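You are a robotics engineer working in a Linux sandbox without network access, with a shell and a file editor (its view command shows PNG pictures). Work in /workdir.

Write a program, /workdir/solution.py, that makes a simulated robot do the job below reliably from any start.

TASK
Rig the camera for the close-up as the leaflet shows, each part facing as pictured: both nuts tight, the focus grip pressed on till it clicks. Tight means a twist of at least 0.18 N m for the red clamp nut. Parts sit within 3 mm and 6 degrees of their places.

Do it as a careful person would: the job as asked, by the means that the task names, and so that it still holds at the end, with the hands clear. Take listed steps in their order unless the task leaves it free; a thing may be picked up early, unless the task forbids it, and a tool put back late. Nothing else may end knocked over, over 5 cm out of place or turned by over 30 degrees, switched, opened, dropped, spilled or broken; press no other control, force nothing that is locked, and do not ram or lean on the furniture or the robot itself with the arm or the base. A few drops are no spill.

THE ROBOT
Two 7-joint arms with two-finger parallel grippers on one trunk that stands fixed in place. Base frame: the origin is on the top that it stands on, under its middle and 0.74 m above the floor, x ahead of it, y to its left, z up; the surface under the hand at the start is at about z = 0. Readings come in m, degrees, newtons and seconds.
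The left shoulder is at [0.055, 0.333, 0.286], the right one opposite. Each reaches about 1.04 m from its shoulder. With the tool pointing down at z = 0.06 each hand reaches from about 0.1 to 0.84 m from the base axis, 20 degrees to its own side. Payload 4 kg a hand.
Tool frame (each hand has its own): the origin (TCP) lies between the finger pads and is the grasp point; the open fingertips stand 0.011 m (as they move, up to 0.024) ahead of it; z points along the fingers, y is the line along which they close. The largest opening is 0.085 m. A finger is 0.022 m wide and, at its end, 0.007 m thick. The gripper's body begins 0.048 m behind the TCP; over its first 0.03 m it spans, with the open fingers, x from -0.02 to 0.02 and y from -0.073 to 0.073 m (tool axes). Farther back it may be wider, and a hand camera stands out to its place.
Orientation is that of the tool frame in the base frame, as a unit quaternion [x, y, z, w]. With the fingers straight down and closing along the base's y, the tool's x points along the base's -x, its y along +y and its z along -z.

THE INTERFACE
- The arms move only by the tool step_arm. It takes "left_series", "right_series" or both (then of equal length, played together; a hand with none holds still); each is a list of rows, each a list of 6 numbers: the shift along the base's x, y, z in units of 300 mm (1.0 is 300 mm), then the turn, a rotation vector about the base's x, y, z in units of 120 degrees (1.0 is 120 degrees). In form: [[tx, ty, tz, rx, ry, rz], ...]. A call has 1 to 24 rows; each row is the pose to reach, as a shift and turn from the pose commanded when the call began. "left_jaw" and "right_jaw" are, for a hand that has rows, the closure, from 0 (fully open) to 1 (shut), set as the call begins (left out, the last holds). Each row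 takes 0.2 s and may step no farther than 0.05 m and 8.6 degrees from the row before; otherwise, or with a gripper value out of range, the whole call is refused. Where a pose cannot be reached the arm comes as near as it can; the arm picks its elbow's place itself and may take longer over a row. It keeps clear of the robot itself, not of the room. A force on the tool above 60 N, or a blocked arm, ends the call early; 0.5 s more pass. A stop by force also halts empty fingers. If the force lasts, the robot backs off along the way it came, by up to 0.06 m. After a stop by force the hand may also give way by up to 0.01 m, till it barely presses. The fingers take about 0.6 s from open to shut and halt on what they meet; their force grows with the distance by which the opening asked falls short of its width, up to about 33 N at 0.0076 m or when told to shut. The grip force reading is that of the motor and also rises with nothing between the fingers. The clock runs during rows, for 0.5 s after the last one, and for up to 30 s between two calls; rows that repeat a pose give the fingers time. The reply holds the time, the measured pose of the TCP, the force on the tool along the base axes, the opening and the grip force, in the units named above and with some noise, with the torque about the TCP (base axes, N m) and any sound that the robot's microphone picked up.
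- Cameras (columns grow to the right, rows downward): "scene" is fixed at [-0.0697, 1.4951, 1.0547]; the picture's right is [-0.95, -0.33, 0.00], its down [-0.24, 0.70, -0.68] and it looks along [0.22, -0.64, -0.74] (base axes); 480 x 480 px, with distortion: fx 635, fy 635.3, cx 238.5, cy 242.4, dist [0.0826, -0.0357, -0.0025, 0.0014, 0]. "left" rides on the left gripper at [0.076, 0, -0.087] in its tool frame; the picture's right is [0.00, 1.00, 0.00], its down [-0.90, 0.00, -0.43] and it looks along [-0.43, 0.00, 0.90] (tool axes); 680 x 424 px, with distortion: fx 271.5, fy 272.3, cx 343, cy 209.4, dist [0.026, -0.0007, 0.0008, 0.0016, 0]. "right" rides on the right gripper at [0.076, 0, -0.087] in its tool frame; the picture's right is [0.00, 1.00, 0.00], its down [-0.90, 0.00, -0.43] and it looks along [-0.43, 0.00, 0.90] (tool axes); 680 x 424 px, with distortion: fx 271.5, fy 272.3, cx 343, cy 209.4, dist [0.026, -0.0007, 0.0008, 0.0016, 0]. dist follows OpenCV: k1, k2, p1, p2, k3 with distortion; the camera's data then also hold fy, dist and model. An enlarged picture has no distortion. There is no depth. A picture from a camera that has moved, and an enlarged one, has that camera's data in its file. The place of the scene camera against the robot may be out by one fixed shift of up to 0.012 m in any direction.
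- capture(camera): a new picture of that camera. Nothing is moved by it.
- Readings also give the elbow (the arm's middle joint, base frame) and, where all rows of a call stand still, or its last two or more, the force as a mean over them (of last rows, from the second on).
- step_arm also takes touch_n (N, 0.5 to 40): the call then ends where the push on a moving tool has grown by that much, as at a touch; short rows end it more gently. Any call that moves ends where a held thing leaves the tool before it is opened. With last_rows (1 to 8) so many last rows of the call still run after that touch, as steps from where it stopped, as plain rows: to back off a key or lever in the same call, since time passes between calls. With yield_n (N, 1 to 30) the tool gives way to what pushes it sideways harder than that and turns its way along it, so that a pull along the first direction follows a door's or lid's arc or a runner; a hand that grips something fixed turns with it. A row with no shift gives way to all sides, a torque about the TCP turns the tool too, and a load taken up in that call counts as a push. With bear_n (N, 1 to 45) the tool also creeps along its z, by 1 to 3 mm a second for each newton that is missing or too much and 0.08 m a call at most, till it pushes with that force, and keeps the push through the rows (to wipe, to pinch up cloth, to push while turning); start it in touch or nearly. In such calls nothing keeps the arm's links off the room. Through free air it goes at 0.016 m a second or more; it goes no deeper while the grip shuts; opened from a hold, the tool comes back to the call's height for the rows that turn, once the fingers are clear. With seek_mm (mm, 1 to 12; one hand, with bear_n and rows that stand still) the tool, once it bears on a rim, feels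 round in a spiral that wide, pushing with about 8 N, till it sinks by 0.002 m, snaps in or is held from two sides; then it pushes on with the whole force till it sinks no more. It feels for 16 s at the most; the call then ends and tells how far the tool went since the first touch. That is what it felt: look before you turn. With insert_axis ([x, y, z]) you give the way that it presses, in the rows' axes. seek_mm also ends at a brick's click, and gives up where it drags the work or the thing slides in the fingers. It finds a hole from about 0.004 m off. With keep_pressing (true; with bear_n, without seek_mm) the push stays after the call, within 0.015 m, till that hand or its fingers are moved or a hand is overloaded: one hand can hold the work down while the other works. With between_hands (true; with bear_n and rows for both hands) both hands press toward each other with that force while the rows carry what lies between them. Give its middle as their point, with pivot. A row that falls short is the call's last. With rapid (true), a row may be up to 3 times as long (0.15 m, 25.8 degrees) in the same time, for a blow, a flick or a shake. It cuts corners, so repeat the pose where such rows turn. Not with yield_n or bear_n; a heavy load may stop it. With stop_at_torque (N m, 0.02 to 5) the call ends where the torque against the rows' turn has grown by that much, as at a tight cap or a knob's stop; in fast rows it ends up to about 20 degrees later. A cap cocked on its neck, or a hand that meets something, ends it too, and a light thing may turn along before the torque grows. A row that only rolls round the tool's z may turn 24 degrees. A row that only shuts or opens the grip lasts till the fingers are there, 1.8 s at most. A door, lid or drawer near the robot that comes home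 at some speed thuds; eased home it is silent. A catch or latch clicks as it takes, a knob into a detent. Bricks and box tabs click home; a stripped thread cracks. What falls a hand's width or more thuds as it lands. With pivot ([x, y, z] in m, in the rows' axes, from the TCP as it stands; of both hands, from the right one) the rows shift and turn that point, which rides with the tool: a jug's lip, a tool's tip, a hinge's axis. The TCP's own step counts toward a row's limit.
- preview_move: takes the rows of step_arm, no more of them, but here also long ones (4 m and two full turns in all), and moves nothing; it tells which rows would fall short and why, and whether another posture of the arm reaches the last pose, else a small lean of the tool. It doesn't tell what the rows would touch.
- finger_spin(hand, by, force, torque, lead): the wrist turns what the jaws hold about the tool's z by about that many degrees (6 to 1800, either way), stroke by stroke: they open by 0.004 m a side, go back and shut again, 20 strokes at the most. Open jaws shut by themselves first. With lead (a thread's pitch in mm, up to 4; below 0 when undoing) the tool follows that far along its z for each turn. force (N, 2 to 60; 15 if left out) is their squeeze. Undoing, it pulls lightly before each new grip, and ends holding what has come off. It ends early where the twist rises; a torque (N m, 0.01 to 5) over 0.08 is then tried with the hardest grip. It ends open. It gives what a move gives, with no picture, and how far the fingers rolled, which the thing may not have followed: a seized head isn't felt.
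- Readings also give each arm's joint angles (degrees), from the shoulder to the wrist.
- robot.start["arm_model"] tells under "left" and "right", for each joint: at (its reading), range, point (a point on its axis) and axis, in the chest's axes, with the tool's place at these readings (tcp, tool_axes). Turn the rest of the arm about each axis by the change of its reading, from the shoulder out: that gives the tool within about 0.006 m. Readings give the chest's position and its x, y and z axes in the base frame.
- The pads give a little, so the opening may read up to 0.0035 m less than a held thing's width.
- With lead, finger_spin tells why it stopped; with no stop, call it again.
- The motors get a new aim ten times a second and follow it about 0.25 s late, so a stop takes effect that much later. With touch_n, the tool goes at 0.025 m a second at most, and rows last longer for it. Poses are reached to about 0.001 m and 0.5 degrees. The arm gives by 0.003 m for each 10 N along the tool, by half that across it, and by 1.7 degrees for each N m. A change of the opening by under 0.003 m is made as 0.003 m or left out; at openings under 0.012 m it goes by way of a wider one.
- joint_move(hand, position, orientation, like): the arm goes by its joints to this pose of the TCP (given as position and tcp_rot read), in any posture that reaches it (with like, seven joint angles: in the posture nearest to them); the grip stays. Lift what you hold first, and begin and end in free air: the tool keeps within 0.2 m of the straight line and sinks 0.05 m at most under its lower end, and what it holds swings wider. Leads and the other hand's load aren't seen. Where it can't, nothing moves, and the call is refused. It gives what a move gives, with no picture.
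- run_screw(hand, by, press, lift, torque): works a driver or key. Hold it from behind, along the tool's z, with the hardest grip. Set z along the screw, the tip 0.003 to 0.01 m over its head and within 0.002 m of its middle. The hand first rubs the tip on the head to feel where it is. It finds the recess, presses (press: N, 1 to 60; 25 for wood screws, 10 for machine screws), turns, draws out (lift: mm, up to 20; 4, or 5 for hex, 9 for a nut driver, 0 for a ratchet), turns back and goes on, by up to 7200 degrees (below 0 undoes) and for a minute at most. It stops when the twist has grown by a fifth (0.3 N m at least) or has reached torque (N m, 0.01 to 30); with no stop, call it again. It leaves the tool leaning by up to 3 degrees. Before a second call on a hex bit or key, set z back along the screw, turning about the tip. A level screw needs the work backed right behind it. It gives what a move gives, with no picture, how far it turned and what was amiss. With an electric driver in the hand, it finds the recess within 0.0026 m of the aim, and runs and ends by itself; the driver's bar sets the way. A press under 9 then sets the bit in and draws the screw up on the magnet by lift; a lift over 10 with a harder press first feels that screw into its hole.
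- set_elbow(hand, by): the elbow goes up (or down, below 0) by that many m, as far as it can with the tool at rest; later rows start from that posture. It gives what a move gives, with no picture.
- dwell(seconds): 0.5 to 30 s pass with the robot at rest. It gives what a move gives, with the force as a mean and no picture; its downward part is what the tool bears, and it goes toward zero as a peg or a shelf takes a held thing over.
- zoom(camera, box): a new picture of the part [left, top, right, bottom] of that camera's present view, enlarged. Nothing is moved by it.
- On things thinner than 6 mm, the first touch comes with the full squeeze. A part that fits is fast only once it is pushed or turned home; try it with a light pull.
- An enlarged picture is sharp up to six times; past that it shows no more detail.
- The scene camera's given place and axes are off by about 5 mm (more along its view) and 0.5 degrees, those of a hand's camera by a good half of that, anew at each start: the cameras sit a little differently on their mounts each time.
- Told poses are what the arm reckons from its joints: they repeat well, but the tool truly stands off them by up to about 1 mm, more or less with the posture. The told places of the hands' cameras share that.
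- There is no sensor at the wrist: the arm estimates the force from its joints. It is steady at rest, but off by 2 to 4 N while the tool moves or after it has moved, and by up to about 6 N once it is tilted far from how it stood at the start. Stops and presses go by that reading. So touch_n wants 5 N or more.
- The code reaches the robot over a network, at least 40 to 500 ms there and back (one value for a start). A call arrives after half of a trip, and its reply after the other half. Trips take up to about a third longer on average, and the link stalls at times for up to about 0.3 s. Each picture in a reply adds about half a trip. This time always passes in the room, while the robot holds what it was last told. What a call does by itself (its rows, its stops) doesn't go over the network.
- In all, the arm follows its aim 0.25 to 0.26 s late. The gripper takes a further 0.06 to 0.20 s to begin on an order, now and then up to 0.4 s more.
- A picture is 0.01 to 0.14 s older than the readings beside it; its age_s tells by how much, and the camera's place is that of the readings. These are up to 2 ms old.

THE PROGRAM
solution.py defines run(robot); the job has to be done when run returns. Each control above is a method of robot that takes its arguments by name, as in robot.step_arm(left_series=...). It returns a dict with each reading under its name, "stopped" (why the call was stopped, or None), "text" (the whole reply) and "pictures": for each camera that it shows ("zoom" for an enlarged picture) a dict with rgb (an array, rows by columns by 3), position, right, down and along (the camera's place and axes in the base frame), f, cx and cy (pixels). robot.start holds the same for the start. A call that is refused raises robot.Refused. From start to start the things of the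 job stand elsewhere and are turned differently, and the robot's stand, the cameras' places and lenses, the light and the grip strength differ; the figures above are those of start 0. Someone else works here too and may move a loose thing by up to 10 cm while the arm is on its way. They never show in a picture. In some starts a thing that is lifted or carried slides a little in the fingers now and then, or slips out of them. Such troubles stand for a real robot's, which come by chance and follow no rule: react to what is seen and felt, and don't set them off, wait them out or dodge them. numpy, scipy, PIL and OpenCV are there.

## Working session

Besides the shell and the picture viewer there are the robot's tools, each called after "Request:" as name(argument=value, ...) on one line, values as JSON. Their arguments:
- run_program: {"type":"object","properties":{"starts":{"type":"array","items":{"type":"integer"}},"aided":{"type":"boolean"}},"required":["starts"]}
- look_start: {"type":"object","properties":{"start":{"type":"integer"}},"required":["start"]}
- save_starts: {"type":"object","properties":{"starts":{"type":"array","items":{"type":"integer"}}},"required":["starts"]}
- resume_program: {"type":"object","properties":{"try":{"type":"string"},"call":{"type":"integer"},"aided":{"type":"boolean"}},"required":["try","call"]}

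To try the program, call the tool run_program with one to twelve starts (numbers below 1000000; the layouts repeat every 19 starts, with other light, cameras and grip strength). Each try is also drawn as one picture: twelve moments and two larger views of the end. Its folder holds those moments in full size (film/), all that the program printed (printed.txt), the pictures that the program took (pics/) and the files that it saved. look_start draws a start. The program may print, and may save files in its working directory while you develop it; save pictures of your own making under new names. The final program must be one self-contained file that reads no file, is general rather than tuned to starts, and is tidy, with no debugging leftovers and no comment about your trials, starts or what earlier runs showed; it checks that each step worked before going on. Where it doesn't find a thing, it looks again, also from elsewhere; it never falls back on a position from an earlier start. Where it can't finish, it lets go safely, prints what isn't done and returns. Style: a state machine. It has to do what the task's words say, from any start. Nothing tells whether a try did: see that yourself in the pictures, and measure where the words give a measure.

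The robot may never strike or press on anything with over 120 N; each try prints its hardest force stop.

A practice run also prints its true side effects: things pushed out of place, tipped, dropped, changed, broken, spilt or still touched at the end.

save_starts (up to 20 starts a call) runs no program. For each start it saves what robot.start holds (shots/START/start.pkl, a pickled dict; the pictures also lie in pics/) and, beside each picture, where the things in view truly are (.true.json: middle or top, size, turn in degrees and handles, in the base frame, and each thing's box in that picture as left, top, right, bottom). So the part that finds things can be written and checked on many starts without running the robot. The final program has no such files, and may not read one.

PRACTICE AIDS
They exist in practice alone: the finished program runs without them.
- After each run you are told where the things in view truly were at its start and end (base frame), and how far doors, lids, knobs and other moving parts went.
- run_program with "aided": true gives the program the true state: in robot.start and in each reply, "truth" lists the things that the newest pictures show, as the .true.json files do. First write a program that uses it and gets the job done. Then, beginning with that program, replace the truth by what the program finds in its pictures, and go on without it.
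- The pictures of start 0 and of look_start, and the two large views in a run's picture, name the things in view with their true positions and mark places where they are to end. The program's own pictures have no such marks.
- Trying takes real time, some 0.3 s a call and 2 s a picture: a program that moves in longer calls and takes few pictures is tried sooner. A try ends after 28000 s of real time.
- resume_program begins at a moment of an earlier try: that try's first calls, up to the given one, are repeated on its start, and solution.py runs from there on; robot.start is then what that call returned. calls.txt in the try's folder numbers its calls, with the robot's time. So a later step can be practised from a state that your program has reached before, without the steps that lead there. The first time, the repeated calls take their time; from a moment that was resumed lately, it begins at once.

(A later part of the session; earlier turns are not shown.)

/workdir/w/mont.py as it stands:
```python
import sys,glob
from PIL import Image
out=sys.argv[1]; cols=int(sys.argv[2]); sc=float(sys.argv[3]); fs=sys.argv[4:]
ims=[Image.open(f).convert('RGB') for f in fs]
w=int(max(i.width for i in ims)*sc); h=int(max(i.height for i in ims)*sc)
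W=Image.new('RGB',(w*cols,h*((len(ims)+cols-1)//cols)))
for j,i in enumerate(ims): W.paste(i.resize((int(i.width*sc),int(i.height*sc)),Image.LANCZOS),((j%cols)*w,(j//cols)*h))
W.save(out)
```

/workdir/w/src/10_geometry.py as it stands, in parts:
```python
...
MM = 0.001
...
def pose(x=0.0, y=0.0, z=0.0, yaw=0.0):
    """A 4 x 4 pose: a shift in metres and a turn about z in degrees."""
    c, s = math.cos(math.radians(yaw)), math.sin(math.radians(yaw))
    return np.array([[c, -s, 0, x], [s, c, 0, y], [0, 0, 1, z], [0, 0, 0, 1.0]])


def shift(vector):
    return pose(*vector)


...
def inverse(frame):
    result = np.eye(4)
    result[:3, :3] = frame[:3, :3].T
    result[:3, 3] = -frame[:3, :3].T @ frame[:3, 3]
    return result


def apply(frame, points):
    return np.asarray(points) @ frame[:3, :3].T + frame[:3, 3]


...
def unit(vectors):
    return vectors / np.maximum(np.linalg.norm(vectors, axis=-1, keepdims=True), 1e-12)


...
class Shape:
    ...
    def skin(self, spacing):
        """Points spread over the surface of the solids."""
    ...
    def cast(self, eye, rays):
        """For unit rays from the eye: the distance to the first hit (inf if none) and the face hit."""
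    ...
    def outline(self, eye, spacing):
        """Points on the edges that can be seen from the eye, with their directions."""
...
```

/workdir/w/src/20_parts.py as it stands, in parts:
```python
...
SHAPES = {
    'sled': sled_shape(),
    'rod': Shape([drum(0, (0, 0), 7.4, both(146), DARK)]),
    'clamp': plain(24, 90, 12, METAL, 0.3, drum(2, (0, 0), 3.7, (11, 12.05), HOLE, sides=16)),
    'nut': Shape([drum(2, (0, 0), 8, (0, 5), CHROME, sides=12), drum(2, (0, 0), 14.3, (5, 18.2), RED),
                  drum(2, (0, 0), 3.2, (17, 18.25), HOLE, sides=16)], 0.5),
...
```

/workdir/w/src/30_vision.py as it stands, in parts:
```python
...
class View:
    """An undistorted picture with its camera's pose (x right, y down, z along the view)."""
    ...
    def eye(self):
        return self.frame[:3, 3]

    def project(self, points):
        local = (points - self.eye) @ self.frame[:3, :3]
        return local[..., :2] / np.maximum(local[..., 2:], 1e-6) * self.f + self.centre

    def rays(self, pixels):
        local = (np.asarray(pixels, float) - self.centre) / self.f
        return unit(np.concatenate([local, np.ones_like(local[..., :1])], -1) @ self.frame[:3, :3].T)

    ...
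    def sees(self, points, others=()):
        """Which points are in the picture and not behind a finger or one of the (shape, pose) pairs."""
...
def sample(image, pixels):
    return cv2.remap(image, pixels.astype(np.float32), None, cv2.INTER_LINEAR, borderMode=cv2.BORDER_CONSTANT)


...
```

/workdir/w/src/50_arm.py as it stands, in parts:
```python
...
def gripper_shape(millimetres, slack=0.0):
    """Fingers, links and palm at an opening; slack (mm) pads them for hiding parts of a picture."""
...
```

Request:
run_program(starts=[12,13,14,15,16,17,18], aided=true)

```text
start 12: the program ran to its end; ended at 43 s after 25 calls; force stops 0; side effects: none; picture: runs/014_start12/film.png
truly, at the start (base frame, m): camera sled middle [0.352, 0.16, 0.032], turned -90.0 degrees; carbon rod middle [0.453, 0.16, 0.013], turned -90.0 degrees; rod clamp middle [0.196, 0.32, 0.006], turned 8.0 degrees; carbon rod middle [0.498, 0.16, 0.013], turned -90.0 degrees; rod clamp middle [0.109, 0.057, 0.006], turned -100.0 degrees; film camera middle [0.092, 0.19, 0.041], turned 85.0 degrees; filter hood middle [0.478, 0.427, 0.039], turned -75.0 degrees; orange lens filter middle [0.485, -0.04, 0.047], turned -90.0 degrees; green lens filter middle [0.485, -0.08, 0.047], turned -90.0 degrees; memory cartridge middle [0.485, -0.16, 0.022], turned -90.0 degrees; camera battery middle [0.547, 0.512, 0.025], turned 82.0 degrees; accessory bar middle [0.327, -0.075, 0.013], turned -105.0 degrees; little monitor middle [0.084, -0.072, 0.026], turned -167.0 degrees; camera microphone middle [0.344, -0.169, 0.021], turned -175.0 degrees; camera floodlight middle [0.561, -0.172, 0.023], turned 167.0 degrees; white diffuser middle [0.485, -0.12, 0.034], turned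 -90.0 degrees
truly, at the end (base frame, m): camera sled middle [0.352, 0.16, 0.032], turned -90.0 degrees; carbon rod middle [0.453, 0.16, 0.013], turned -90.0 degrees; rod clamp middle [0.196, 0.32, 0.006], turned 8.0 degrees; carbon rod middle [0.498, 0.16, 0.013], turned -90.0 degrees; rod clamp middle [0.109, 0.057, 0.006], turned -100.0 degrees; film camera middle [0.092, 0.19, 0.041], turned 85.0 degrees; filter hood middle [0.478, 0.427, 0.039], turned -75.0 degrees; orange lens filter middle [0.485, -0.04, 0.047], turned -90.0 degrees; green lens filter middle [0.485, -0.08, 0.047], turned -90.0 degrees; memory cartridge middle [0.485, -0.16, 0.022], turned -90.0 degrees; camera battery middle [0.547, 0.512, 0.025], turned 82.0 degrees; accessory bar middle [0.327, -0.075, 0.013], turned -105.0 degrees; little monitor middle [0.084, -0.072, 0.026], turned -167.0 degrees; camera microphone middle [0.344, -0.169, 0.021], turned -175.0 degrees; camera floodlight middle [0.561, -0.172, 0.023], turned 167.0 degrees; white diffuser middle [0.485, -0.12, 0.034], turned -90.0 degrees

start 13: the program ran to its end; ended at 44 s after 21 calls; force stops 0; side effects: none; picture: runs/014_start13/film.png
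truly, at the start (base frame, m): camera sled middle [0.352, 0.06, 0.032], turned -90.0 degrees; carbon rod middle [0.453, 0.06, 0.013], turned -90.0 degrees; rod clamp middle [0.085, 0.24, 0.006], turned -91.0 degrees; carbon rod middle [0.498, 0.06, 0.013], turned -90.0 degrees; rod clamp middle [0.153, -0.122, 0.006], turned -86.0 degrees; film camera middle [0.229, 0.371, 0.041], turned 179.0 degrees; macro lens middle [0.347, 0.296, 0.029], turned -96.0 degrees; filter hood middle [0.447, 0.31, 0.039], turned -122.0 degrees; orange lens filter middle [0.485, -0.14, 0.047], turned -90.0 degrees; green lens filter middle [0.485, -0.18, 0.047], turned -90.0 degrees; memory cartridge middle [0.485, -0.26, 0.022], turned -90.0 degrees; camera battery middle [0.551, 0.397, 0.025], turned 164.0 degrees; accessory bar middle [0.316, -0.131, 0.013], turned -87.0 degrees; little monitor middle [0.14, -0.208, 0.026], turned 1.0 degrees; camera microphone middle [0.351, -0.292, 0.021], turned -72.0 degrees; camera floodlight middle [0.372, -0.204, 0.023], turned -57.0 degrees
truly, at the end (base frame, m): camera sled middle [0.352, 0.06, 0.032], turned -90.0 degrees; carbon rod middle [0.453, 0.06, 0.013], turned -90.0 degrees; rod clamp middle [0.085, 0.24, 0.006], turned -91.0 degrees; carbon rod middle [0.498, 0.06, 0.013], turned -90.0 degrees; rod clamp middle [0.153, -0.122, 0.006], turned -86.0 degrees; film camera middle [0.229, 0.371, 0.041], turned 179.0 degrees; macro lens middle [0.347, 0.296, 0.029], turned -96.0 degrees; filter hood middle [0.447, 0.31, 0.039], turned -122.0 degrees; orange lens filter middle [0.485, -0.14, 0.047], turned -90.0 degrees; green lens filter middle [0.485, -0.18, 0.047], turned -90.0 degrees; memory cartridge middle [0.485, -0.26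, 0.022], turned -90.0 degrees; camera battery middle [0.551, 0.397, 0.025], turned 164.0 degrees; accessory bar middle [0.316, -0.131, 0.013], turned -87.0 degrees; little monitor middle [0.14, -0.208, 0.026], turned 1.0 degrees; camera microphone middle [0.351, -0.292, 0.021], turned -72.0 degrees; camera floodlight middle [0.372, -0.204, 0.023], turned -57.0 degrees

start 14: the program ran to its end; ended at 43 s after 25 calls; force stops 0; side effects: none; picture: runs/014_start14/film.png
truly, at the start (base frame, m): camera sled middle [0.352, 0.16, 0.032], turned -90.0 degrees; carbon rod middle [0.453, 0.16, 0.013], turned -90.0 degrees; rod clamp middle [0.178, 0.129, 0.006], turned -15.0 degrees; carbon rod middle [0.498, 0.16, 0.013], turned -90.0 degrees; rod clamp middle [0.152, 0.021, 0.006], turned 116.0 degrees; film camera middle [0.114, 0.459, 0.041], turned -75.0 degrees; macro lens middle [0.222, 0.486, 0.025], turned 24.0 degrees; filter hood middle [0.451, 0.459, 0.039], turned 29.0 degrees; orange lens filter middle [0.485, -0.04, 0.047], turned -90.0 degrees; green lens filter middle [0.485, -0.08, 0.047], turned -90.0 degrees; memory cartridge middle [0.485, -0.16, 0.022], turned -90.0 degrees; camera battery middle [0.34, 0.492, 0.025], turned -164.0 degrees; accessory bar middle [0.309, -0.055, 0.013], turned 86.0 degrees; little monitor middle [0.053, -0.126, 0.026], turned 73.0 degrees; camera microphone middle [0.394, -0.114, 0.021], turned -17.0 degrees; camera floodlight middle [0.343, -0.205, 0.023], turned -160.0 degrees
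truly, at the end (base frame, m): camera sled middle [0.352, 0.16, 0.032], turned -90.0 degrees; carbon rod middle [0.453, 0.16, 0.013], turned -90.0 degrees; carbon rod middle [0.498, 0.16, 0.013], turned -90.0 degrees; film camera middle [0.114, 0.459, 0.041], turned -75.0 degrees; macro lens middle [0.222, 0.486, 0.025], turned 24.0 degrees; filter hood middle [0.451, 0.459, 0.039], turned 29.0 degrees; orange lens filter middle [0.485, -0.04, 0.047], turned -90.0 degrees; green lens filter middle [0.485, -0.08, 0.047], turned -90.0 degrees; memory cartridge middle [0.485, -0.16, 0.022], turned -90.0 degrees; camera battery middle [0.34, 0.492, 0.025], turned -164.0 degrees; accessory bar middle [0.309, -0.055, 0.013], turned 86.0 degrees; little monitor middle [0.053, -0.126, 0.026], turned 73.0 degrees; camera microphone middle [0.394, -0.114, 0.021], turned -17.0 degrees; camera floodlight middle [0.343, -0.205, 0.023], turned -160.0 degrees; white diffuser middle [0.485, -0.12, 0.034], turned -90.0 degrees; mustard carrier middle [0.355, -0.52, 0.07], turned -90.0 degrees

start 15: the program ran to its end; ended at 34 s after 22 calls; force stops 0; side effects: none; picture: runs/014_start15/film.png
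truly, at the start (base frame, m): camera sled middle [0.322, 0.34, 0.032], turned 88.0 degrees; carbon rod middle [0.441, 0.364, 0.013], turned -92.0 degrees; rod clamp middle [0.303, 0.544, 0.006], turned 86.0 degrees; carbon rod middle [0.486, 0.363, 0.013], turned -92.0 degrees; rod clamp middle [0.17, 0.183, 0.006], turned -134.0 degrees; film camera middle [0.232, 0.681, 0.041], turned 108.0 degrees; macro lens middle [0.325, 0.702, 0.025], turned 165.0 degrees; filter hood middle [0.483, 0.641, 0.039], turned 12.0 degrees; orange lens filter middle [0.485, 0.16, 0.047], turned -90.0 degrees; green lens filter middle [0.485, 0.12, 0.047], turned -90.0 degrees; memory cartridge middle [0.485, 0.04, 0.022], turned -90.0 degrees; camera battery middle [0.11, 0.572, 0.025], turned 126.0 degrees; accessory bar middle [0.342, 0.148, 0.013], turned -90.0 degrees; little monitor middle [0.158, -0.012, 0.026], turned -161.0 degrees; camera microphone middle [0.243, 0.036, 0.021], turned -14.0 degrees; camera floodlight middle [0.347, 0.087, 0.023], turned -109.0 degrees
truly, at the end (base frame, m): camera sled middle [0.322, 0.34, 0.032], turned 88.0 degrees; carbon rod middle [0.441, 0.364, 0.013], turned -92.0 degrees; rod clamp middle [0.303, 0.544, 0.006], turned 86.0 degrees; carbon rod middle [0.486, 0.363, 0.013], turned -92.0 degrees; rod clamp middle [0.17, 0.183, 0.006], turned -134.0 degrees; film camera middle [0.232, 0.681, 0.041], turned 108.0 degrees; macro lens middle [0.325, 0.702, 0.025], turned 165.0 degrees; filter hood middle [0.483, 0.641, 0.039], turned 12.0 degrees; orange lens filter middle [0.485, 0.16, 0.047], turned -90.0 degrees; green lens filter middle [0.485, 0.12, 0.047], turned -90.0 degrees; memory cartridge middle [0.485, 0.04, 0.022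], turned -90.0 degrees; camera battery middle [0.11, 0.572, 0.025], turned 126.0 degrees; accessory bar middle [0.342, 0.148, 0.013], turned -90.0 degrees; little monitor middle [0.158, -0.012, 0.026], turned -161.0 degrees; camera microphone middle [0.243, 0.036, 0.021], turned -14.0 degrees; camera floodlight middle [0.347, 0.087, 0.023], turned -109.0 degrees

start 16: the program ran to its end; ended at 32 s after 22 calls; force stops 0; side effects: none; picture: runs/014_start16/film.png
truly, at the start (base frame, m): camera sled middle [0.352, 0.26, 0.032], turned -90.0 degrees; carbon rod middle [0.453, 0.26, 0.013], turned -90.0 degrees; rod clamp middle [0.213, 0.35, 0.006], turned 98.0 degrees; carbon rod middle [0.498, 0.26, 0.013], turned -90.0 degrees; rod clamp middle [0.4, -0.055, 0.006], turned 164.0 degrees; film camera middle [0.101, 0.511, 0.041], turned -89.0 degrees; macro lens middle [0.362, 0.592, 0.025], turned 67.0 degrees; filter hood middle [0.579, 0.528, 0.039], turned -128.0 degrees; orange lens filter middle [0.485, 0.06, 0.047], turned -90.0 degrees; green lens filter middle [0.485, 0.02, 0.047], turned -90.0 degrees; memory cartridge middle [0.485, -0.06, 0.022], turned -90.0 degrees; camera battery middle [0.467, 0.59, 0.025], turned 73.0 degrees; accessory bar middle [0.348, 0.066, 0.013], turned -94.0 degrees; little monitor middle [0.198, 0.028, 0.026], turned 153.0 degrees; camera microphone middle [0.274, -0.044, 0.021], turned -152.0 degrees; camera floodlight middle [0.287, -0.125, 0.023], turned -173.0 degrees
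truly, at the end (base frame, m): camera sled middle [0.352, 0.26, 0.032], turned -90.0 degrees; carbon rod middle [0.453, 0.26, 0.013], turned -90.0 degrees; rod clamp middle [0.213, 0.35, 0.006], turned 98.0 degrees; carbon rod middle [0.498, 0.26, 0.013], turned -90.0 degrees; rod clamp middle [0.4, -0.055, 0.006], turned 164.0 degrees; film camera middle [0.101, 0.511, 0.041], turned -89.0 degrees; macro lens middle [0.362, 0.592, 0.025], turned 67.0 degrees; filter hood middle [0.579, 0.528, 0.039], turned -128.0 degrees; orange lens filter middle [0.485, 0.06, 0.047], turned -90.0 degrees; green lens filter middle [0.485, 0.02, 0.047], turned -90.0 degrees; memory cartridge middle [0.485, -0.06, 0.022], turned -90.0 degrees; camera battery middle [0.467, 0.59, 0.025], turned 73.0 degrees; accessory bar middle [0.348, 0.066, 0.013], turned -94.0 degrees; little monitor middle [0.198, 0.028, 0.026], turned 153.0 degrees; camera microphone middle [0.274, -0.044, 0.021], turned -152.0 degrees; camera floodlight middle [0.287, -0.125, 0.023], turned -173.0 degrees

start 17: the program ran to its end; ended at 33 s after 19 calls; force stops 0; side effects: none; picture: runs/014_start17/film.png
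truly, at the start (base frame, m): camera sled middle [0.352, 0.06, 0.032], turned -90.0 degrees; carbon rod middle [0.453, 0.06, 0.013], turned -90.0 degrees; rod clamp middle [0.243, 0.152, 0.006], turned -8.0 degrees; carbon rod middle [0.498, 0.06, 0.013], turned -90.0 degrees; rod clamp middle [0.186, 0.051, 0.006], turned 175.0 degrees; film camera middle [0.158, 0.267, 0.041], turned 82.0 degrees; macro lens middle [0.172, 0.403, 0.025], turned -18.0 degrees; filter hood middle [0.456, 0.266, 0.039], turned -91.0 degrees; orange lens filter middle [0.485, -0.14, 0.047], turned -90.0 degrees; green lens filter middle [0.485, -0.18, 0.047], turned -90.0 degrees; memory cartridge middle [0.485, -0.26, 0.022], turned -90.0 degrees; camera battery middle [0.42, 0.399, 0.025], turned 100.0 degrees; accessory bar middle [0.249, -0.112, 0.013], turned 176.0 degrees; little monitor middle [0.399, -0.241, 0.026], turned -159.0 degrees; camera microphone middle [0.311, -0.282, 0.021], turned 45.0 degrees; camera floodlight middle [0.593, -0.247, 0.023], turned 158.0 degrees
truly, at the end (base frame, m): camera sled middle [0.352, 0.06, 0.032], turned -90.0 degrees; carbon rod middle [0.453, 0.06, 0.013], turned -90.0 degrees; rod clamp middle [0.243, 0.152, 0.006], turned -8.0 degrees; carbon rod middle [0.498, 0.06, 0.013], turned -90.0 degrees; rod clamp middle [0.186, 0.051, 0.006], turned 175.0 degrees; film camera middle [0.158, 0.267, 0.041], turned 82.0 degrees; macro lens middle [0.172, 0.403, 0.025], turned -18.0 degrees; filter hood middle [0.456, 0.266, 0.039], turned -91.0 degrees; orange lens filter middle [0.485, -0.14, 0.047], turned -90.0 degrees; green lens filter middle [0.485, -0.18, 0.047], turned -90.0 degrees; memory cartridge middle [0.485, -0.26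, 0.022], turned -90.0 degrees; camera battery middle [0.42, 0.399, 0.025], turned 100.0 degrees; accessory bar middle [0.249, -0.112, 0.013], turned 176.0 degrees; little monitor middle [0.399, -0.241, 0.026], turned -159.0 degrees; camera microphone middle [0.311, -0.282, 0.021], turned 45.0 degrees; camera floodlight middle [0.593, -0.247, 0.023], turned 158.0 degrees

start 18: the program ran to its end; ended at 26 s after 18 calls; force stops 0; side effects: none; picture: runs/014_start18/film.png
truly, at the start (base frame, m): camera sled middle [0.352, 0.61, 0.032], turned -90.0 degrees; carbon rod middle [0.453, 0.61, 0.013], turned -90.0 degrees; rod clamp middle [0.243, 0.723, 0.006], turned -162.0 degrees; carbon rod middle [0.498, 0.61, 0.013], turned -90.0 degrees; rod clamp middle [0.189, 0.406, 0.006], turned 38.0 degrees; film camera middle [0.112, 0.888, 0.041], turned 41.0 degrees; macro lens middle [0.136, 0.636, 0.025], turned 100.0 degrees; filter hood middle [0.472, 0.871, 0.039], turned -81.0 degrees; orange lens filter middle [0.485, 0.41, 0.047], turned -90.0 degrees; green lens filter middle [0.485, 0.37, 0.047], turned -90.0 degrees; memory cartridge middle [0.485, 0.29, 0.022], turned -90.0 degrees; camera battery middle [0.301, 0.937, 0.025], turned -44.0 degrees; accessory bar middle [0.052, 0.497, 0.013], turned 87.0 degrees; little monitor middle [0.352, 0.274, 0.026], turned -157.0 degrees; camera microphone middle [0.234, 0.584, 0.021], turned 37.0 degrees; camera floodlight middle [0.201, 0.279, 0.023], turned 73.0 degrees
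truly, at the end (base frame, m): camera sled middle [0.352, 0.61, 0.032], turned -90.0 degrees; carbon rod middle [0.453, 0.61, 0.013], turned -90.0 degrees; rod clamp middle [0.243, 0.723, 0.006], turned -162.0 degrees; carbon rod middle [0.498, 0.61, 0.013], turned -90.0 degrees; rod clamp middle [0.189, 0.406, 0.006], turned 38.0 degrees; film camera middle [0.112, 0.888, 0.041], turned 41.0 degrees; macro lens middle [0.136, 0.636, 0.025], turned 100.0 degrees; filter hood middle [0.472, 0.871, 0.039], turned -81.0 degrees; orange lens filter middle [0.485, 0.41, 0.047], turned -90.0 degrees; green lens filter middle [0.485, 0.37, 0.047], turned -90.0 degrees; memory cartridge middle [0.485, 0.29, 0.022], turned -90.0 degrees; camera battery middle [0.301, 0.937, 0.025], turned -44.0 degrees; accessory bar middle [0.052, 0.497, 0.013], turned 87.0 degrees; little monitor middle [0.352, 0.274, 0.026], turned -157.0 degrees; camera microphone middle [0.234, 0.584, 0.021], turned 37.0 degrees; camera floodlight middle [0.201, 0.279, 0.023], turned 73.0 degrees
```

```bash
cd /workdir; cat runs/013*/printed.txt runs/014*/printed.txt; mkdir -p data; for d in runs/013_start* runs/014_start*; do s=${d##*start}; ln -sfn /workdir/$d/my data/$s; done; python3 w/mont.py w/a.png 3 0.66 $(for s in 0 1 2 3 4 5 6 7 8 10 11 12; do echo data/$s/leaf.png; done)
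```

```text
(no output)
```

View /workdir/w/a.png

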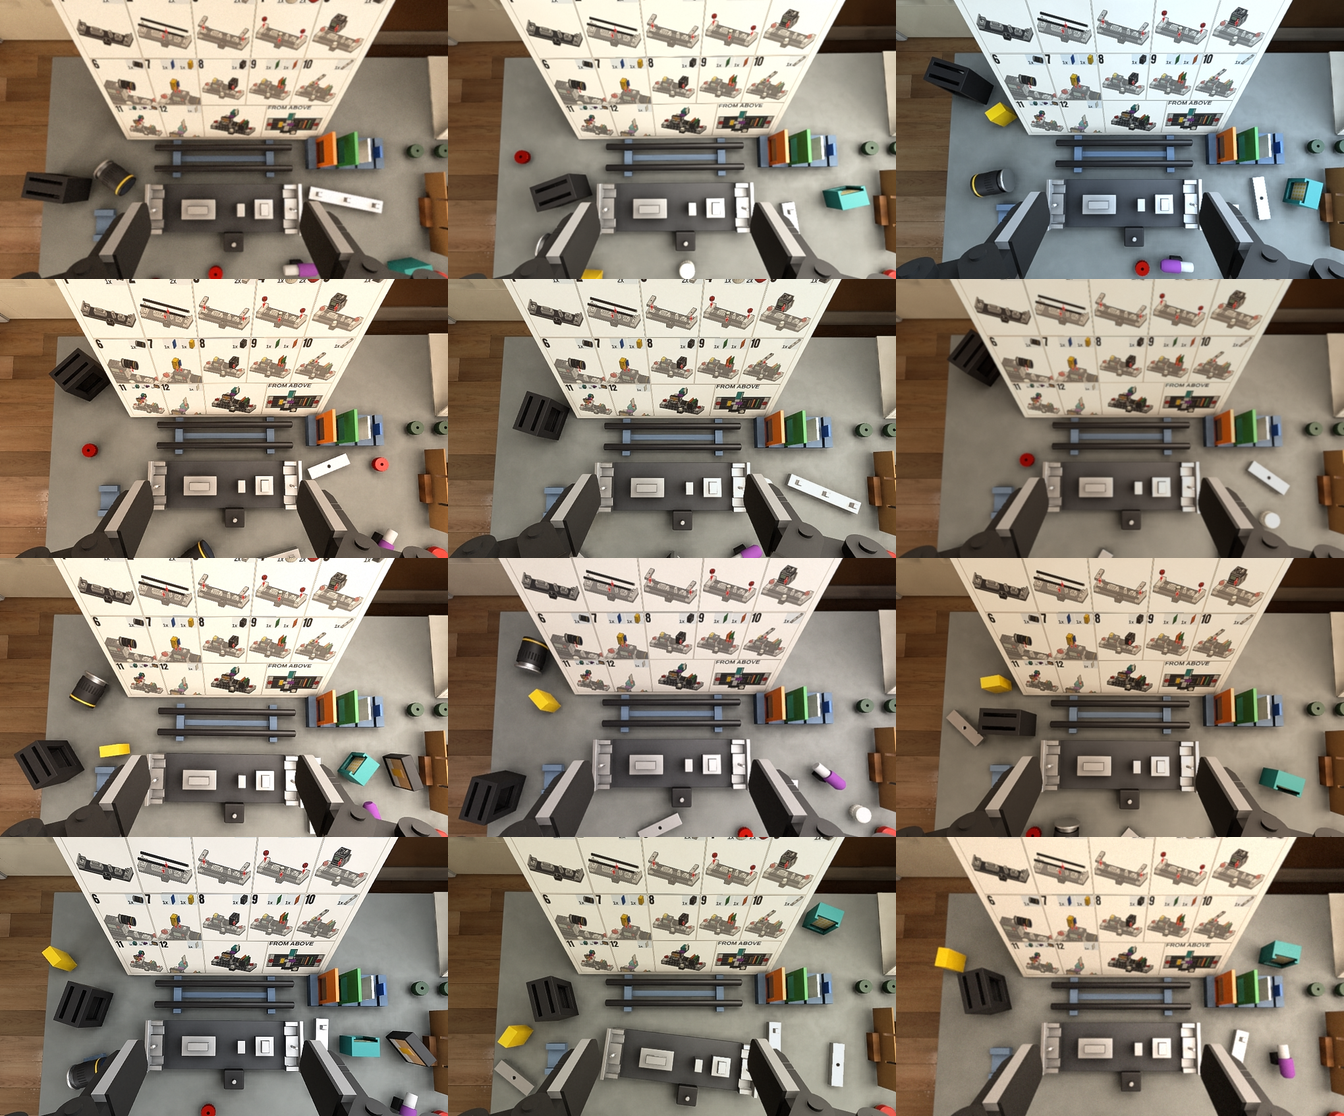

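```bash
cd /workdir; cat > w/ld.py <<'E'
import glob, pickle, json, os, sys, time
src=''.join(open(f).read() for f in sorted(glob.glob('/workdir/w/src/*.py')))
exec(compile(src,'/tmp/all.py','exec')); open('/tmp/all.py','w').write(src)
np.set_printoptions(precision=3,suppress=True,linewidth=170)
def load(path, width=85):
    fr,f,c,bl=pickle.load(open(path+'.pkl','rb'))[:4]
    return View(cv2.imread(path+'.png')[...,::-1].copy(),fr,f,c[0],c[1],[(gripper_shape(width,1.5),b) for b in bl])
def survey(s): return [load(p[:-4]) for p in sorted(glob.glob(f'/workdir/data/{s}/s*.png'))]+[load(f'/workdir/data/{s}/leaf')]
NAMES={'camera sled':'sled','carbon rod':'rod','rod clamp':'clamp','film camera':'camera','macro lens':'lens','filter hood':'hood','orange lens filter':'orange','green lens filter':'green','memory cartridge':'cartridge','camera battery':'battery','accessory bar':'bar','little monitor':'monitor','camera microphone':'microphone','camera floodlight':'floodlight','white diffuser':'diffuser'}
def truth(s):
    out=[]
    for f in glob.glob(f'/workdir/shots/{s}/pics/*.true.json'):
        for t in json.load(open(f))['things']:
            n=NAMES.get(t['name'])
            if not n: continue
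            sh=SHAPES[n]; fr=pose(*t['centre'],t['yaw'])@shift(-sh.middle)
            if n not in('rod','lens'): fr[2,3]=0.004 if n in('green','orange','diffuser','cartridge') else 0
            if not any(m==n and np.linalg.norm(g[:3,3]-fr[:3,3])<.005 for m,g in out): out.append((n,fr))
    return out
def draw(img,v,shape,fr,col=(0,255,0),sc=1):
    p,_=shape.outline(apply(inverse(fr),v.eye),shape.radius/60)
    for q in v.project(apply(fr,p)):
        x,y=int(round((q[0]+.5)*sc-.5)),int(round((q[1]+.5)*sc-.5))
        if 0<=x<img.shape[1] and 0<=y<img.shape[0]: img[y,x]=col
    return img
def save(path,img): cv2.imwrite(path,np.ascontiguousarray(img[...,::-1]))
def grid(ims,cols):
    ims=list(ims)+[np.zeros_like(ims[0])]*(-len(ims)%cols)
    return np.vstack([np.hstack(ims[i:i+cols]) for i in range(0,len(ims),cols)])
E
cat > /tmp/t3.py <<'E'
exec(open('/workdir/w/ld.py').read())
ims=[]
for s in range(19):
    v=load(f'data/{s}/leaf'); ims.append(cv2.resize(v.rgb[95:215,310:530],None,fx=1.5,fy=1.5,interpolation=cv2.INTER_CUBIC))
save('w/a.png',grid(ims,4))
E
python3 /tmp/t3.py
```

```text
(no output)
```

View /workdir/w/a.png

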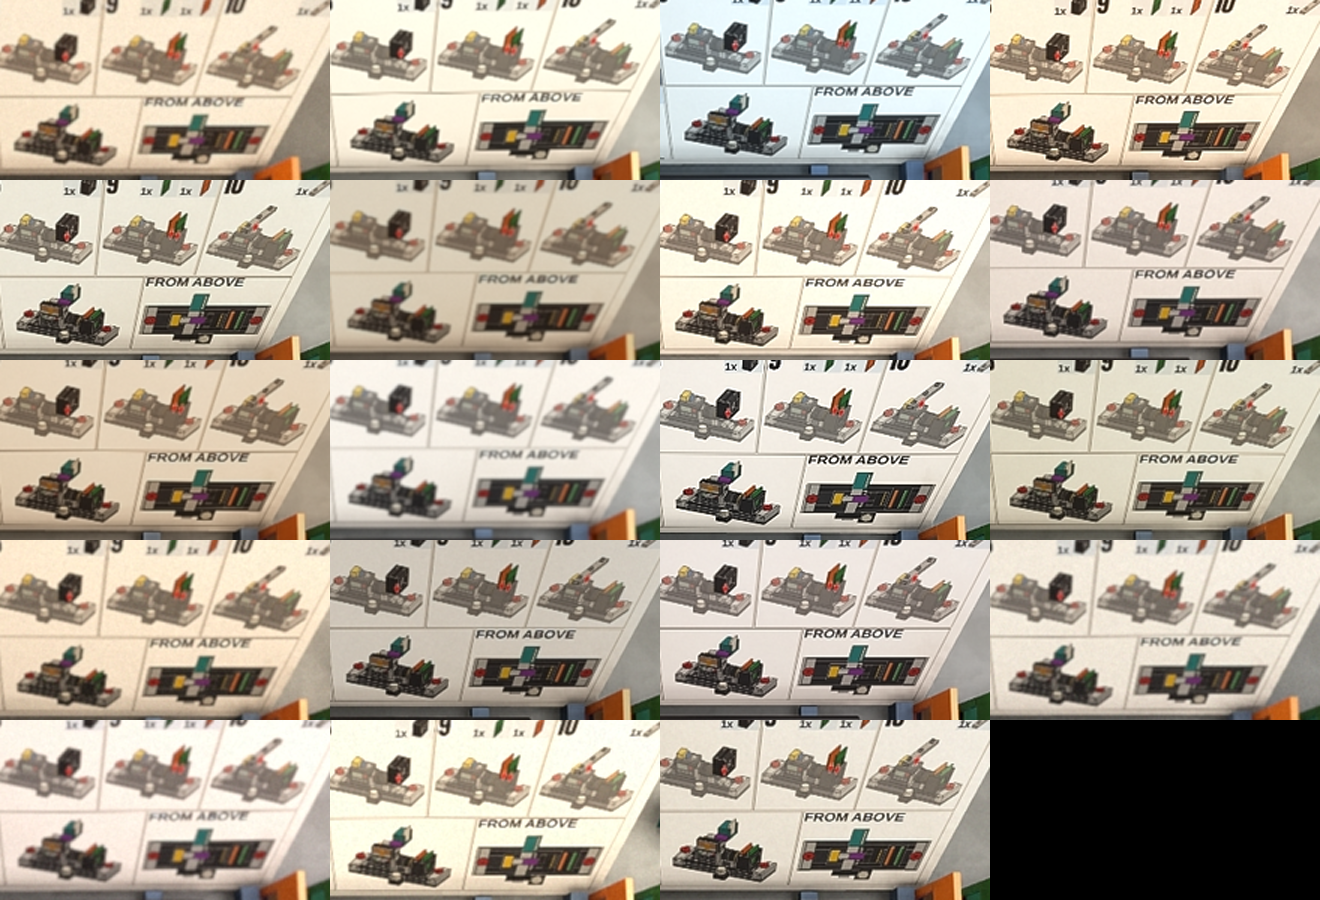

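```bash
cd /workdir; cat > /tmp/t3.py <<'E'
exec(open('/workdir/w/ld.py').read())
s=7
V=survey(s);T=truth(s);ims=[]
for v in V[1:9]:
    im=v.rgb.copy()
    for n,fr in T: draw(im,v,SHAPES[n],fr)
    ims.append(im)
print(len(V))
save('w/a.png',grid(ims,2))
E
python3 /tmp/t3.py
```

```text
10
```

View /workdir/w/a.png

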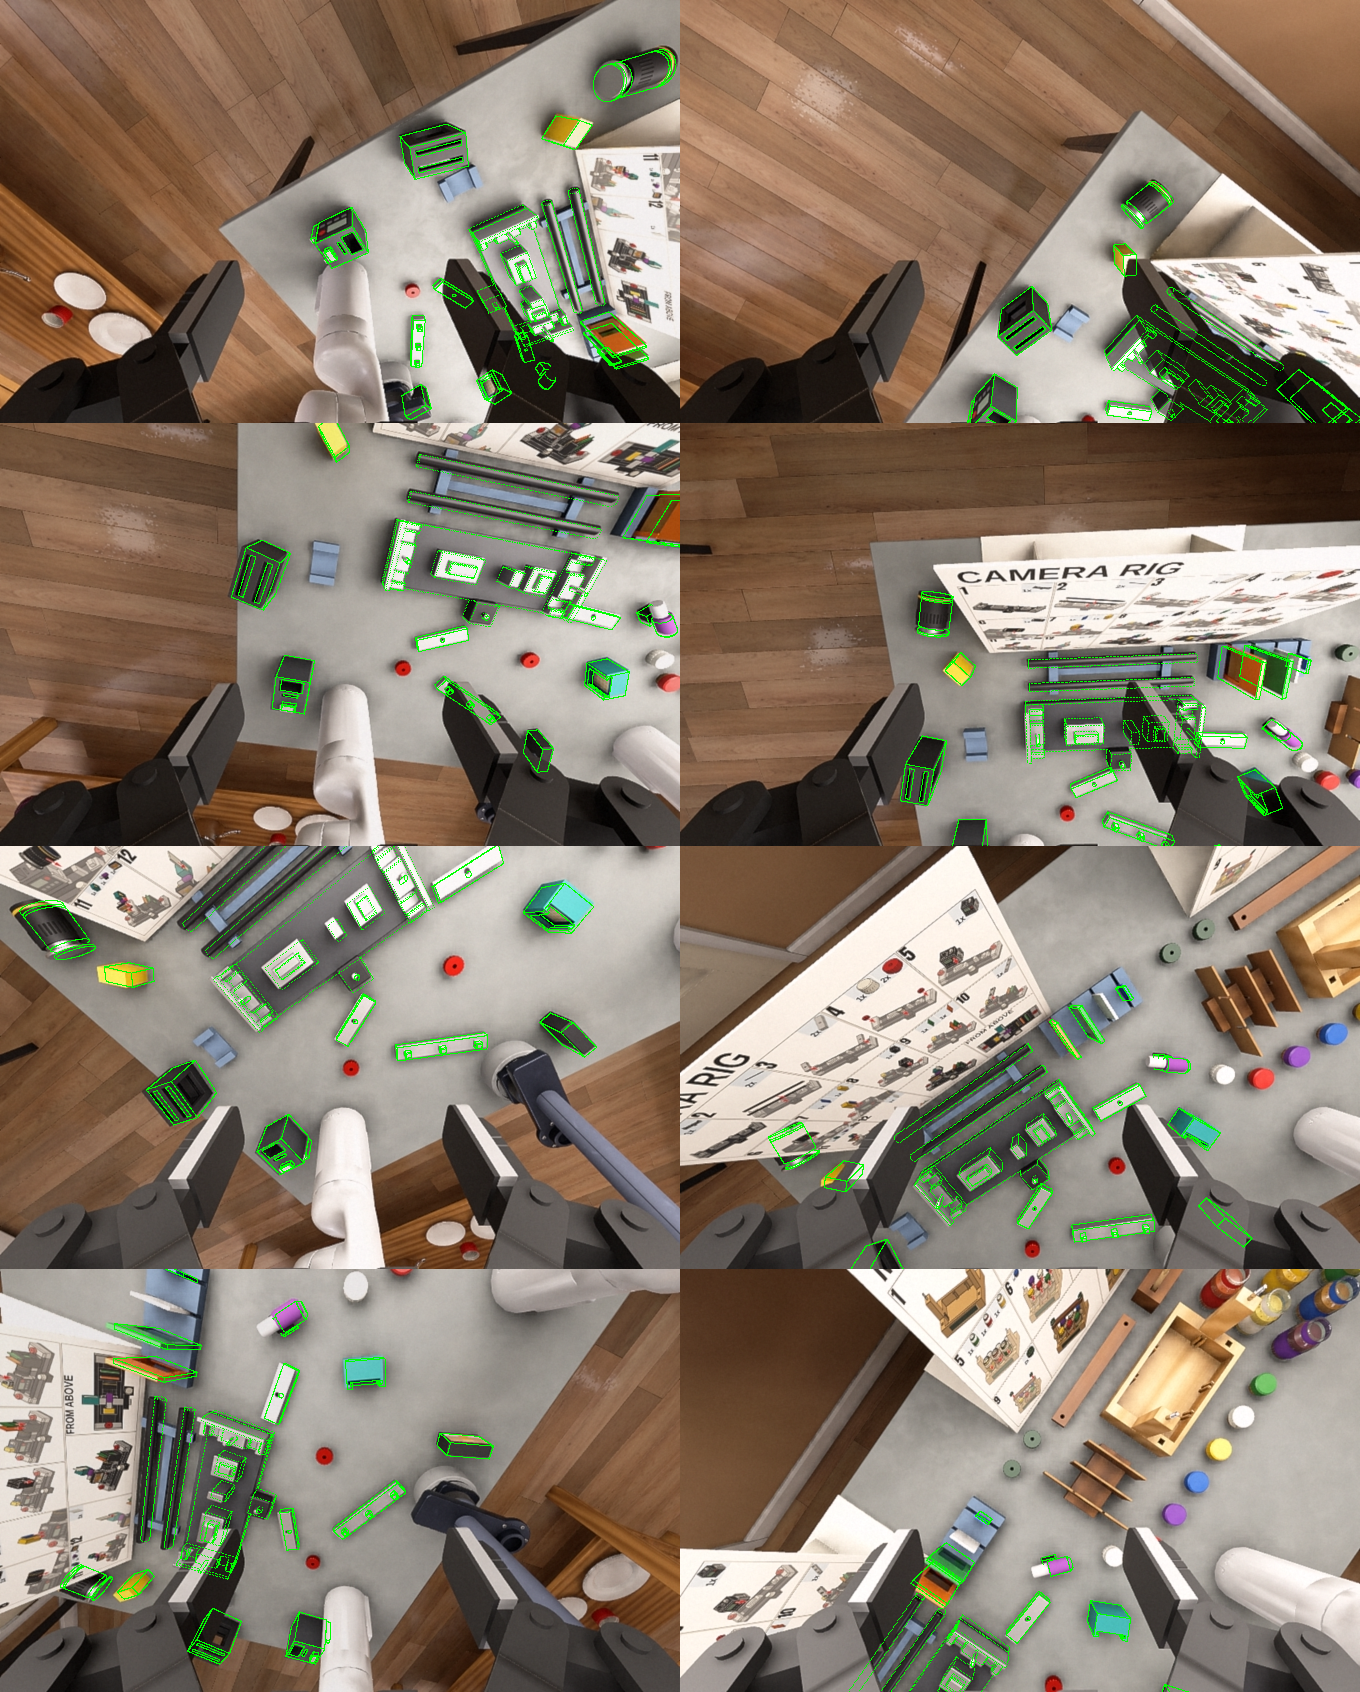

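```bash
cd /workdir; cat > /tmp/t3.py <<'E'
exec(open('/workdir/w/ld.py').read())
from collections import defaultdict
st=defaultdict(list)
g=np.stack(np.meshgrid(np.arange(0,.5,.015),np.arange(-.6,1.1,.015),[0]),-1).reshape(-1,3)
for s in range(19):
    V=survey(s);T=truth(s); tabs=[]
    y=[fr for n,fr in T if n=='green'][0][1,3]+.24
    T.append(('card rack',pose(.485,y-.26,0,-90)))
    for v in V:
        p=g[v.sees(g)]; c=sample(v.rgb,v.project(p)[None])[0].astype(float)
        ok=(c.max(1)-c.min(1))<0.3*c.max(1); tab=np.median(c[ok],0); tabs.append(tab)
        im=v.rgb/tab
        st['table'].append(sample(im,v.project(p[p[:,1]<y+.4])[None])[0][::5])
        for n,fr in T:
            sh=SHAPES[n]; P=apply(fr,sh.skin(.006)); P=P[v.sees(P,[(sh,fr)])]
            if not len(P) or (fr[0,3]>.5): continue
            e=apply(inverse(fr),v.eye); d,face=sh.cast(e,unit(apply(inverse(fr),P)-e))
            core=np.ones(len(P),bool)
            for dx in([3,0],[-3,0],[0,3],[0,-3]):
                d2,f2=sh.cast(e,v.rays(v.project(P)+dx)@fr[:3,:3]); core&=np.isfinite(d2)&(sh.tints[f2]==sh.tints[face])
            if not core.any(): continue
            c=sample(im,v.project(P[core])[None])[0]; face=face[core]
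            for t in set(sh.tints[face]):
                for up in (0,1): st[(n,int(t),up)].append(c[(sh.tints[face]==t)&((sh.normals[face,2]>.5)==up)])
    print(s,np.round(np.median(tabs,0)),np.round([t[1] for t in tabs]),np.round([t[0]/t[2] for t in tabs],2))
for k in sorted(st,key=str):
    c=np.vstack(st[k])
    if len(c)<30: continue
    mx=c.max(1);sat=(mx-c.min(1))/(mx+.1); hue=cv2.cvtColor(c[None].astype(np.float32),cv2.COLOR_RGB2HSV)[0,:,0]
    print(k,len(c),'val',np.percentile(mx,[5,25,50,75,95]).round(2),'sat',np.percentile(sat,[10,50,90]).round(2),'hue',np.percentile(hue,[10,50,90]).round())
E
python3 /tmp/t3.py
```

```text
0 [157. 144. 125.] [192. 144. 186. 132. 180. 139. 103.] [1.2  1.26 1.22 1.26 1.22 1.19 1.26]
1 [164. 160. 148.] [174. 143. 187. 134. 160. 180. 133.] [1.09 1.11 1.1  1.1  1.11 1.1  1.11]
2 [149. 164. 172.] [220. 164. 189. 128. 204. 145. 126.] [0.87 0.87 0.86 0.89 0.87 0.87 0.87]
3 [162. 148. 130.] [190. 204. 148. 146. 193. 138. 169. 143. 130.] [1.23 1.23 1.25 1.25 1.22 1.24 1.24 1.24 1.26]
4 [165. 163. 152.] [195. 163. 189. 147. 149. 172. 127.] [1.1  1.09 1.1  1.08 1.1  1.09 1.1 ]
5 [160. 148. 131.] [182. 148. 170. 143. 136. 151. 115.] [1.2  1.22 1.21 1.21 1.23 1.22 1.24]
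6 [172. 163. 150.] [184. 206. 163. 142. 212. 132. 165. 154. 130.] [1.14 1.14 1.15 1.15 1.12 1.15 1.14 1.16 1.15]
7 [170. 164. 158.] [186. 184. 187. 166. 145. 162. 150. 147. 172. 122.] [1.08 1.06 1.08 1.07 1.06 1.08 1.07 1.08 1.07 1.09]
8 [173. 158. 138.] [198. 175. 178. 186. 139. 154. 142. 153. 162. 109.] [1.26 1.23 1.25 1.23 1.2  1.26 1.26 1.26 1.25 1.27]
9 [150. 151. 149.] [170. 128. 171. 141. 161. 151. 126.] [1.03 1.   1.02 1.   1.01 1.01 1.01]
10 [157. 154. 148.] [181. 168. 156. 177. 121. 170. 137. 152. 150. 109.] [1.02 1.01 1.19 1.02 0.99 1.01 0.99 1.   0.99 0.99]
11 [167. 165. 150.] [190. 189. 158. 191. 148. 155. 193. 165. 113.] [1.13 1.11 1.13 1.1  1.11 1.12 1.13 1.11 1.12]
12 [172. 161. 144.] [209. 191. 196. 172. 149. 156. 156. 159. 162. 122.] [1.2  1.16 1.18 1.17 1.16 1.19 1.19 1.2  1.19 1.2 ]
13 [133. 130. 123.] [146. 105. 143. 125. 130. 151.  98.] [1.07 1.09 1.08 1.07 1.08 1.06 1.08]
14 [170. 165. 159.] [189. 182. 166. 175. 143. 164. 142. 160. 170. 115.] [1.06 1.03 1.18 1.03 1.04 1.04 1.04 1.04 1.03 1.04]
15 [143. 140. 134.] [172. 160. 140. 124. 178. 102. 146. 128. 107.] [1.07 1.08 1.07 1.09 1.06 1.01 1.06 1.06 1.04]
16 [181. 172. 168.] [196. 193. 172. 202. 146. 178. 158. 171. 128.] [1.09 1.06 1.08 1.05 1.03 1.08 1.08 1.08 1.1 ]
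17 [156. 150. 136.] [201. 142. 186. 148. 150. 183. 132.] [1.15 1.13 1.14 1.15 1.15 1.14 1.17]
18 [150. 146. 138.] [202. 134. 178. 107. 184. 146. 110.] [1.06 1.08 1.07 1.1  1.06 1.09 1.08]
('bar', 1, 0) 3265 val [0.61 0.87 1.2  1.42 1.75] sat [0.01 0.03 0.11] hue [ 22. 228. 322.]
('bar', 1, 1) 9524 val [0.93 1.25 1.44 1.58 2.03] sat [0.02 0.04 0.14] hue [209. 227. 317.]
('battery', 4, 0) 2465 val [0.86 1.1  1.28 1.44 1.75] sat [0.46 0.74 0.84] hue [44. 48. 58.]
('battery', 4, 1) 1355 val [1.25 1.34 1.47 1.65 1.99] sat [0.13 0.42 0.76] hue [51. 63. 80.]
('camera', 0, 0) 8404 val [0.23 0.32 0.41 0.54 0.96] sat [0.02 0.04 0.12] hue [ 17. 234. 330.]
('camera', 0, 1) 2141 val [0.45 0.56 0.61 0.7  0.94] sat [0.03 0.04 0.06] hue [230. 255. 288.]
('camera', 1, 0) 478 val [0.44 0.68 0.75 0.86 1.15] sat [0.01 0.02 0.06] hue [ 19. 202. 337.]
('camera', 1, 1) 258 val [0.43 0.69 1.07 1.29 1.48] sat [0.02 0.03 0.08] hue [ 15. 241. 341.]
('camera', 11, 1) 775 val [0.02 0.04 0.08 0.13 0.28] sat [0.02 0.05 0.11] hue [ 14. 232. 341.]
('card rack', 10, 0) 11825 val [0.28 0.49 0.72 1.09 1.61] sat [0.1  0.29 0.65] hue [ 20. 211. 223.]
('card rack', 10, 1) 25760 val [0.48 0.71 0.96 1.19 1.63] sat [0.11 0.27 0.7 ] hue [ 24. 212. 221.]
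('cartridge', 9, 0) 773 val [0.53 0.65 0.81 1.12 1.86] sat [0.11 0.54 0.7 ] hue [182. 220. 224.]
('clamp', 1, 0) 1232 val [0.58 0.75 1.15 1.41 1.68] sat [0.01 0.04 0.1 ] hue [ 20. 220. 326.]
('clamp', 1, 1) 6125 val [1.   1.29 1.41 1.52 1.83] sat [0.02 0.05 0.14] hue [ 26. 223. 334.]
('diffuser', 2, 0) 642 val [0.49 0.79 1.06 1.3  1.87] sat [0.02 0.08 0.51] hue [ 61. 108. 224.]
('floodlight', 5, 0) 4647 val [0.33 0.57 0.72 0.96 1.38] sat [0.17 0.49 0.6 ] hue [ 68. 180. 183.]
('floodlight', 5, 1) 2836 val [0.65 1.24 1.35 1.47 1.85] sat [0.29 0.46 0.56] hue [178. 183. 186.]
('green', 7, 0) 9519 val [0.38 0.55 0.67 1.03 1.57] sat [0.27 0.46 0.74] hue [ 27. 122. 155.]
('green', 7, 1) 62 val [0.54 0.68 1.05 1.52 1.97] sat [0.28 0.43 0.56] hue [106. 128. 135.]
('hood', 0, 0) 12884 val [0.09 0.19 0.25 0.32 0.47] sat [0.03 0.07 0.16] hue [  8.  27. 349.]
('hood', 0, 1) 1449 val [0.24 0.39 0.45 0.55 0.73] sat [0.02 0.05 0.1 ] hue [  8. 319. 352.]
('hood', 11, 1) 572 val [0.04 0.11 0.21 0.39 0.55] sat [0.04 0.07 0.12] hue [  7.  31. 352.]
('lens', 0, 0) 1719 val [0.21 0.28 0.35 0.45 0.62] sat [0.03 0.14 0.39] hue [ 18. 222. 337.]
('lens', 0, 1) 2678 val [0.29 0.37 0.43 0.54 0.76] sat [0.02 0.04 0.11] hue [  9. 275. 351.]
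('lens', 1, 0) 1672 val [0.5  0.62 0.73 0.81 1.12] sat [0.01 0.03 0.07] hue [ 14.  61. 287.]
('microphone', 0, 0) 293 val [0.1  0.14 0.19 0.26 0.51] sat [0.02 0.07 0.17] hue [ 15.  39. 343.]
('microphone', 12, 0) 121 val [0.85 1.12 1.36 1.48 1.93] sat [0.02 0.04 0.08] hue [214. 254. 321.]
('microphone', 12, 1) 395 val [1.29 1.46 1.59 1.76 2.16] sat [0.03 0.06 0.14] hue [213. 224. 273.]
('microphone', 6, 0) 235 val [0.56 0.85 0.98 1.33 1.54] sat [0.45 0.49 0.53] hue [285. 288. 290.]
('microphone', 6, 1) 1111 val [0.95 1.24 1.36 1.48 1.72] sat [0.41 0.48 0.51] hue [284. 286. 289.]
('monitor', 0, 0) 4415 val [0.17 0.28 0.55 1.01 1.4 ] sat [0.03 0.1  0.44] hue [ 15.  29. 316.]
('monitor', 0, 1) 1847 val [0.4  0.48 0.55 0.69 0.94] sat [0.02 0.03 0.05] hue [ 27. 306. 346.]
('orange', 8, 0) 10290 val [0.38 0.67 1.   1.24 1.53] sat [0.23 0.65 0.83] hue [ 17.  24. 223.]
('orange', 8, 1) 53 val [1.09 1.24 1.4  1.52 1.71] sat [0.12 0.45 0.7 ] hue [24. 33. 59.]
('rod', 0, 0) 126 val [0.11 0.21 0.32 0.45 0.85] sat [0.02 0.07 0.14] hue [  6.  36. 338.]
('rod', 0, 1) 10267 val [0.22 0.32 0.39 0.53 0.91] sat [0.02 0.05 0.09] hue [ 11. 295. 348.]
('sled', 0, 0) 3967 val [0.12 0.23 0.42 0.58 0.79] sat [0.02 0.04 0.11] hue [ 15. 258. 342.]
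('sled', 0, 1) 57693 val [0.41 0.53 0.63 0.76 0.95] sat [0.02 0.04 0.06] hue [233. 261. 315.]
('sled', 1, 0) 25237 val [0.37 0.63 0.97 1.31 1.68] sat [0.02 0.03 0.08] hue [ 19. 245. 338.]
('sled', 1, 1) 33712 val [0.71 1.06 1.31 1.49 2.02] sat [0.02 0.04 0.1 ] hue [ 28. 245. 338.]
table 35781 val [0.39 0.79 1.01 1.15 1.43] sat [0.01 0.02 0.22] hue [ 23. 166. 299.]
```

```bash
cd /workdir; cat > /tmp/t3.py <<'E'
exec(open('/workdir/w/ld.py').read())
# unwrap the faces of a part from the best survey views
def face(n,origin,u,w,size,normal,rows):
    out=[]
    for s in range(19):
        V=survey(s);T=[fr for m,fr in truth(s) if m==n]
        if not T: continue
        fr=T[0]
        g=np.stack(np.meshgrid(np.arange(size[0]*2)/2-size[0]/2,size[1]/2-np.arange(size[1]*2)/2),-1)
        P=apply(fr,(np.array(origin)+g[...,:1]*u+g[...,1:]*w)*MM); c=P.mean((0,1))
        for v in V:
            if v.sees(P[::10,::10].reshape(-1,3)).all():
                d=v.eye-c; q=unit(d)@(fr[:3,:3]@normal)/np.linalg.norm(d)**2
                out.append((q,s,sample(v.rgb,v.project(P))))
    out.sort(key=lambda t:-t[0]); return np.hstack([o[2] for o in out[:rows]])
X,Y,Z=np.eye(3)
R=[face('monitor',(0,11,26),-X,Z,(80,60),Y,8),face('monitor',(0,-11,26),X,Z,(80,60),-Y,8),
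face('battery',(10.5,0,25),Y,Z,(80,60),X,8),face('battery',(-10.5,0,25),Y,Z,(80,60),-X,8),
face('hood',(24,0,39),Y,Z,(80,84),X,8),face('hood',(-24,0,39),Y,Z,(80,84),-X,8),
face('camera',(0,29,36),-X,Z,(80,80),Y,8),face('camera',(0,-29,36),X,Z,(80,80),-Y,8)]
save('w/a.png',np.vstack(R))
E
python3 /tmp/t3.py
```

```text
(no output)
```

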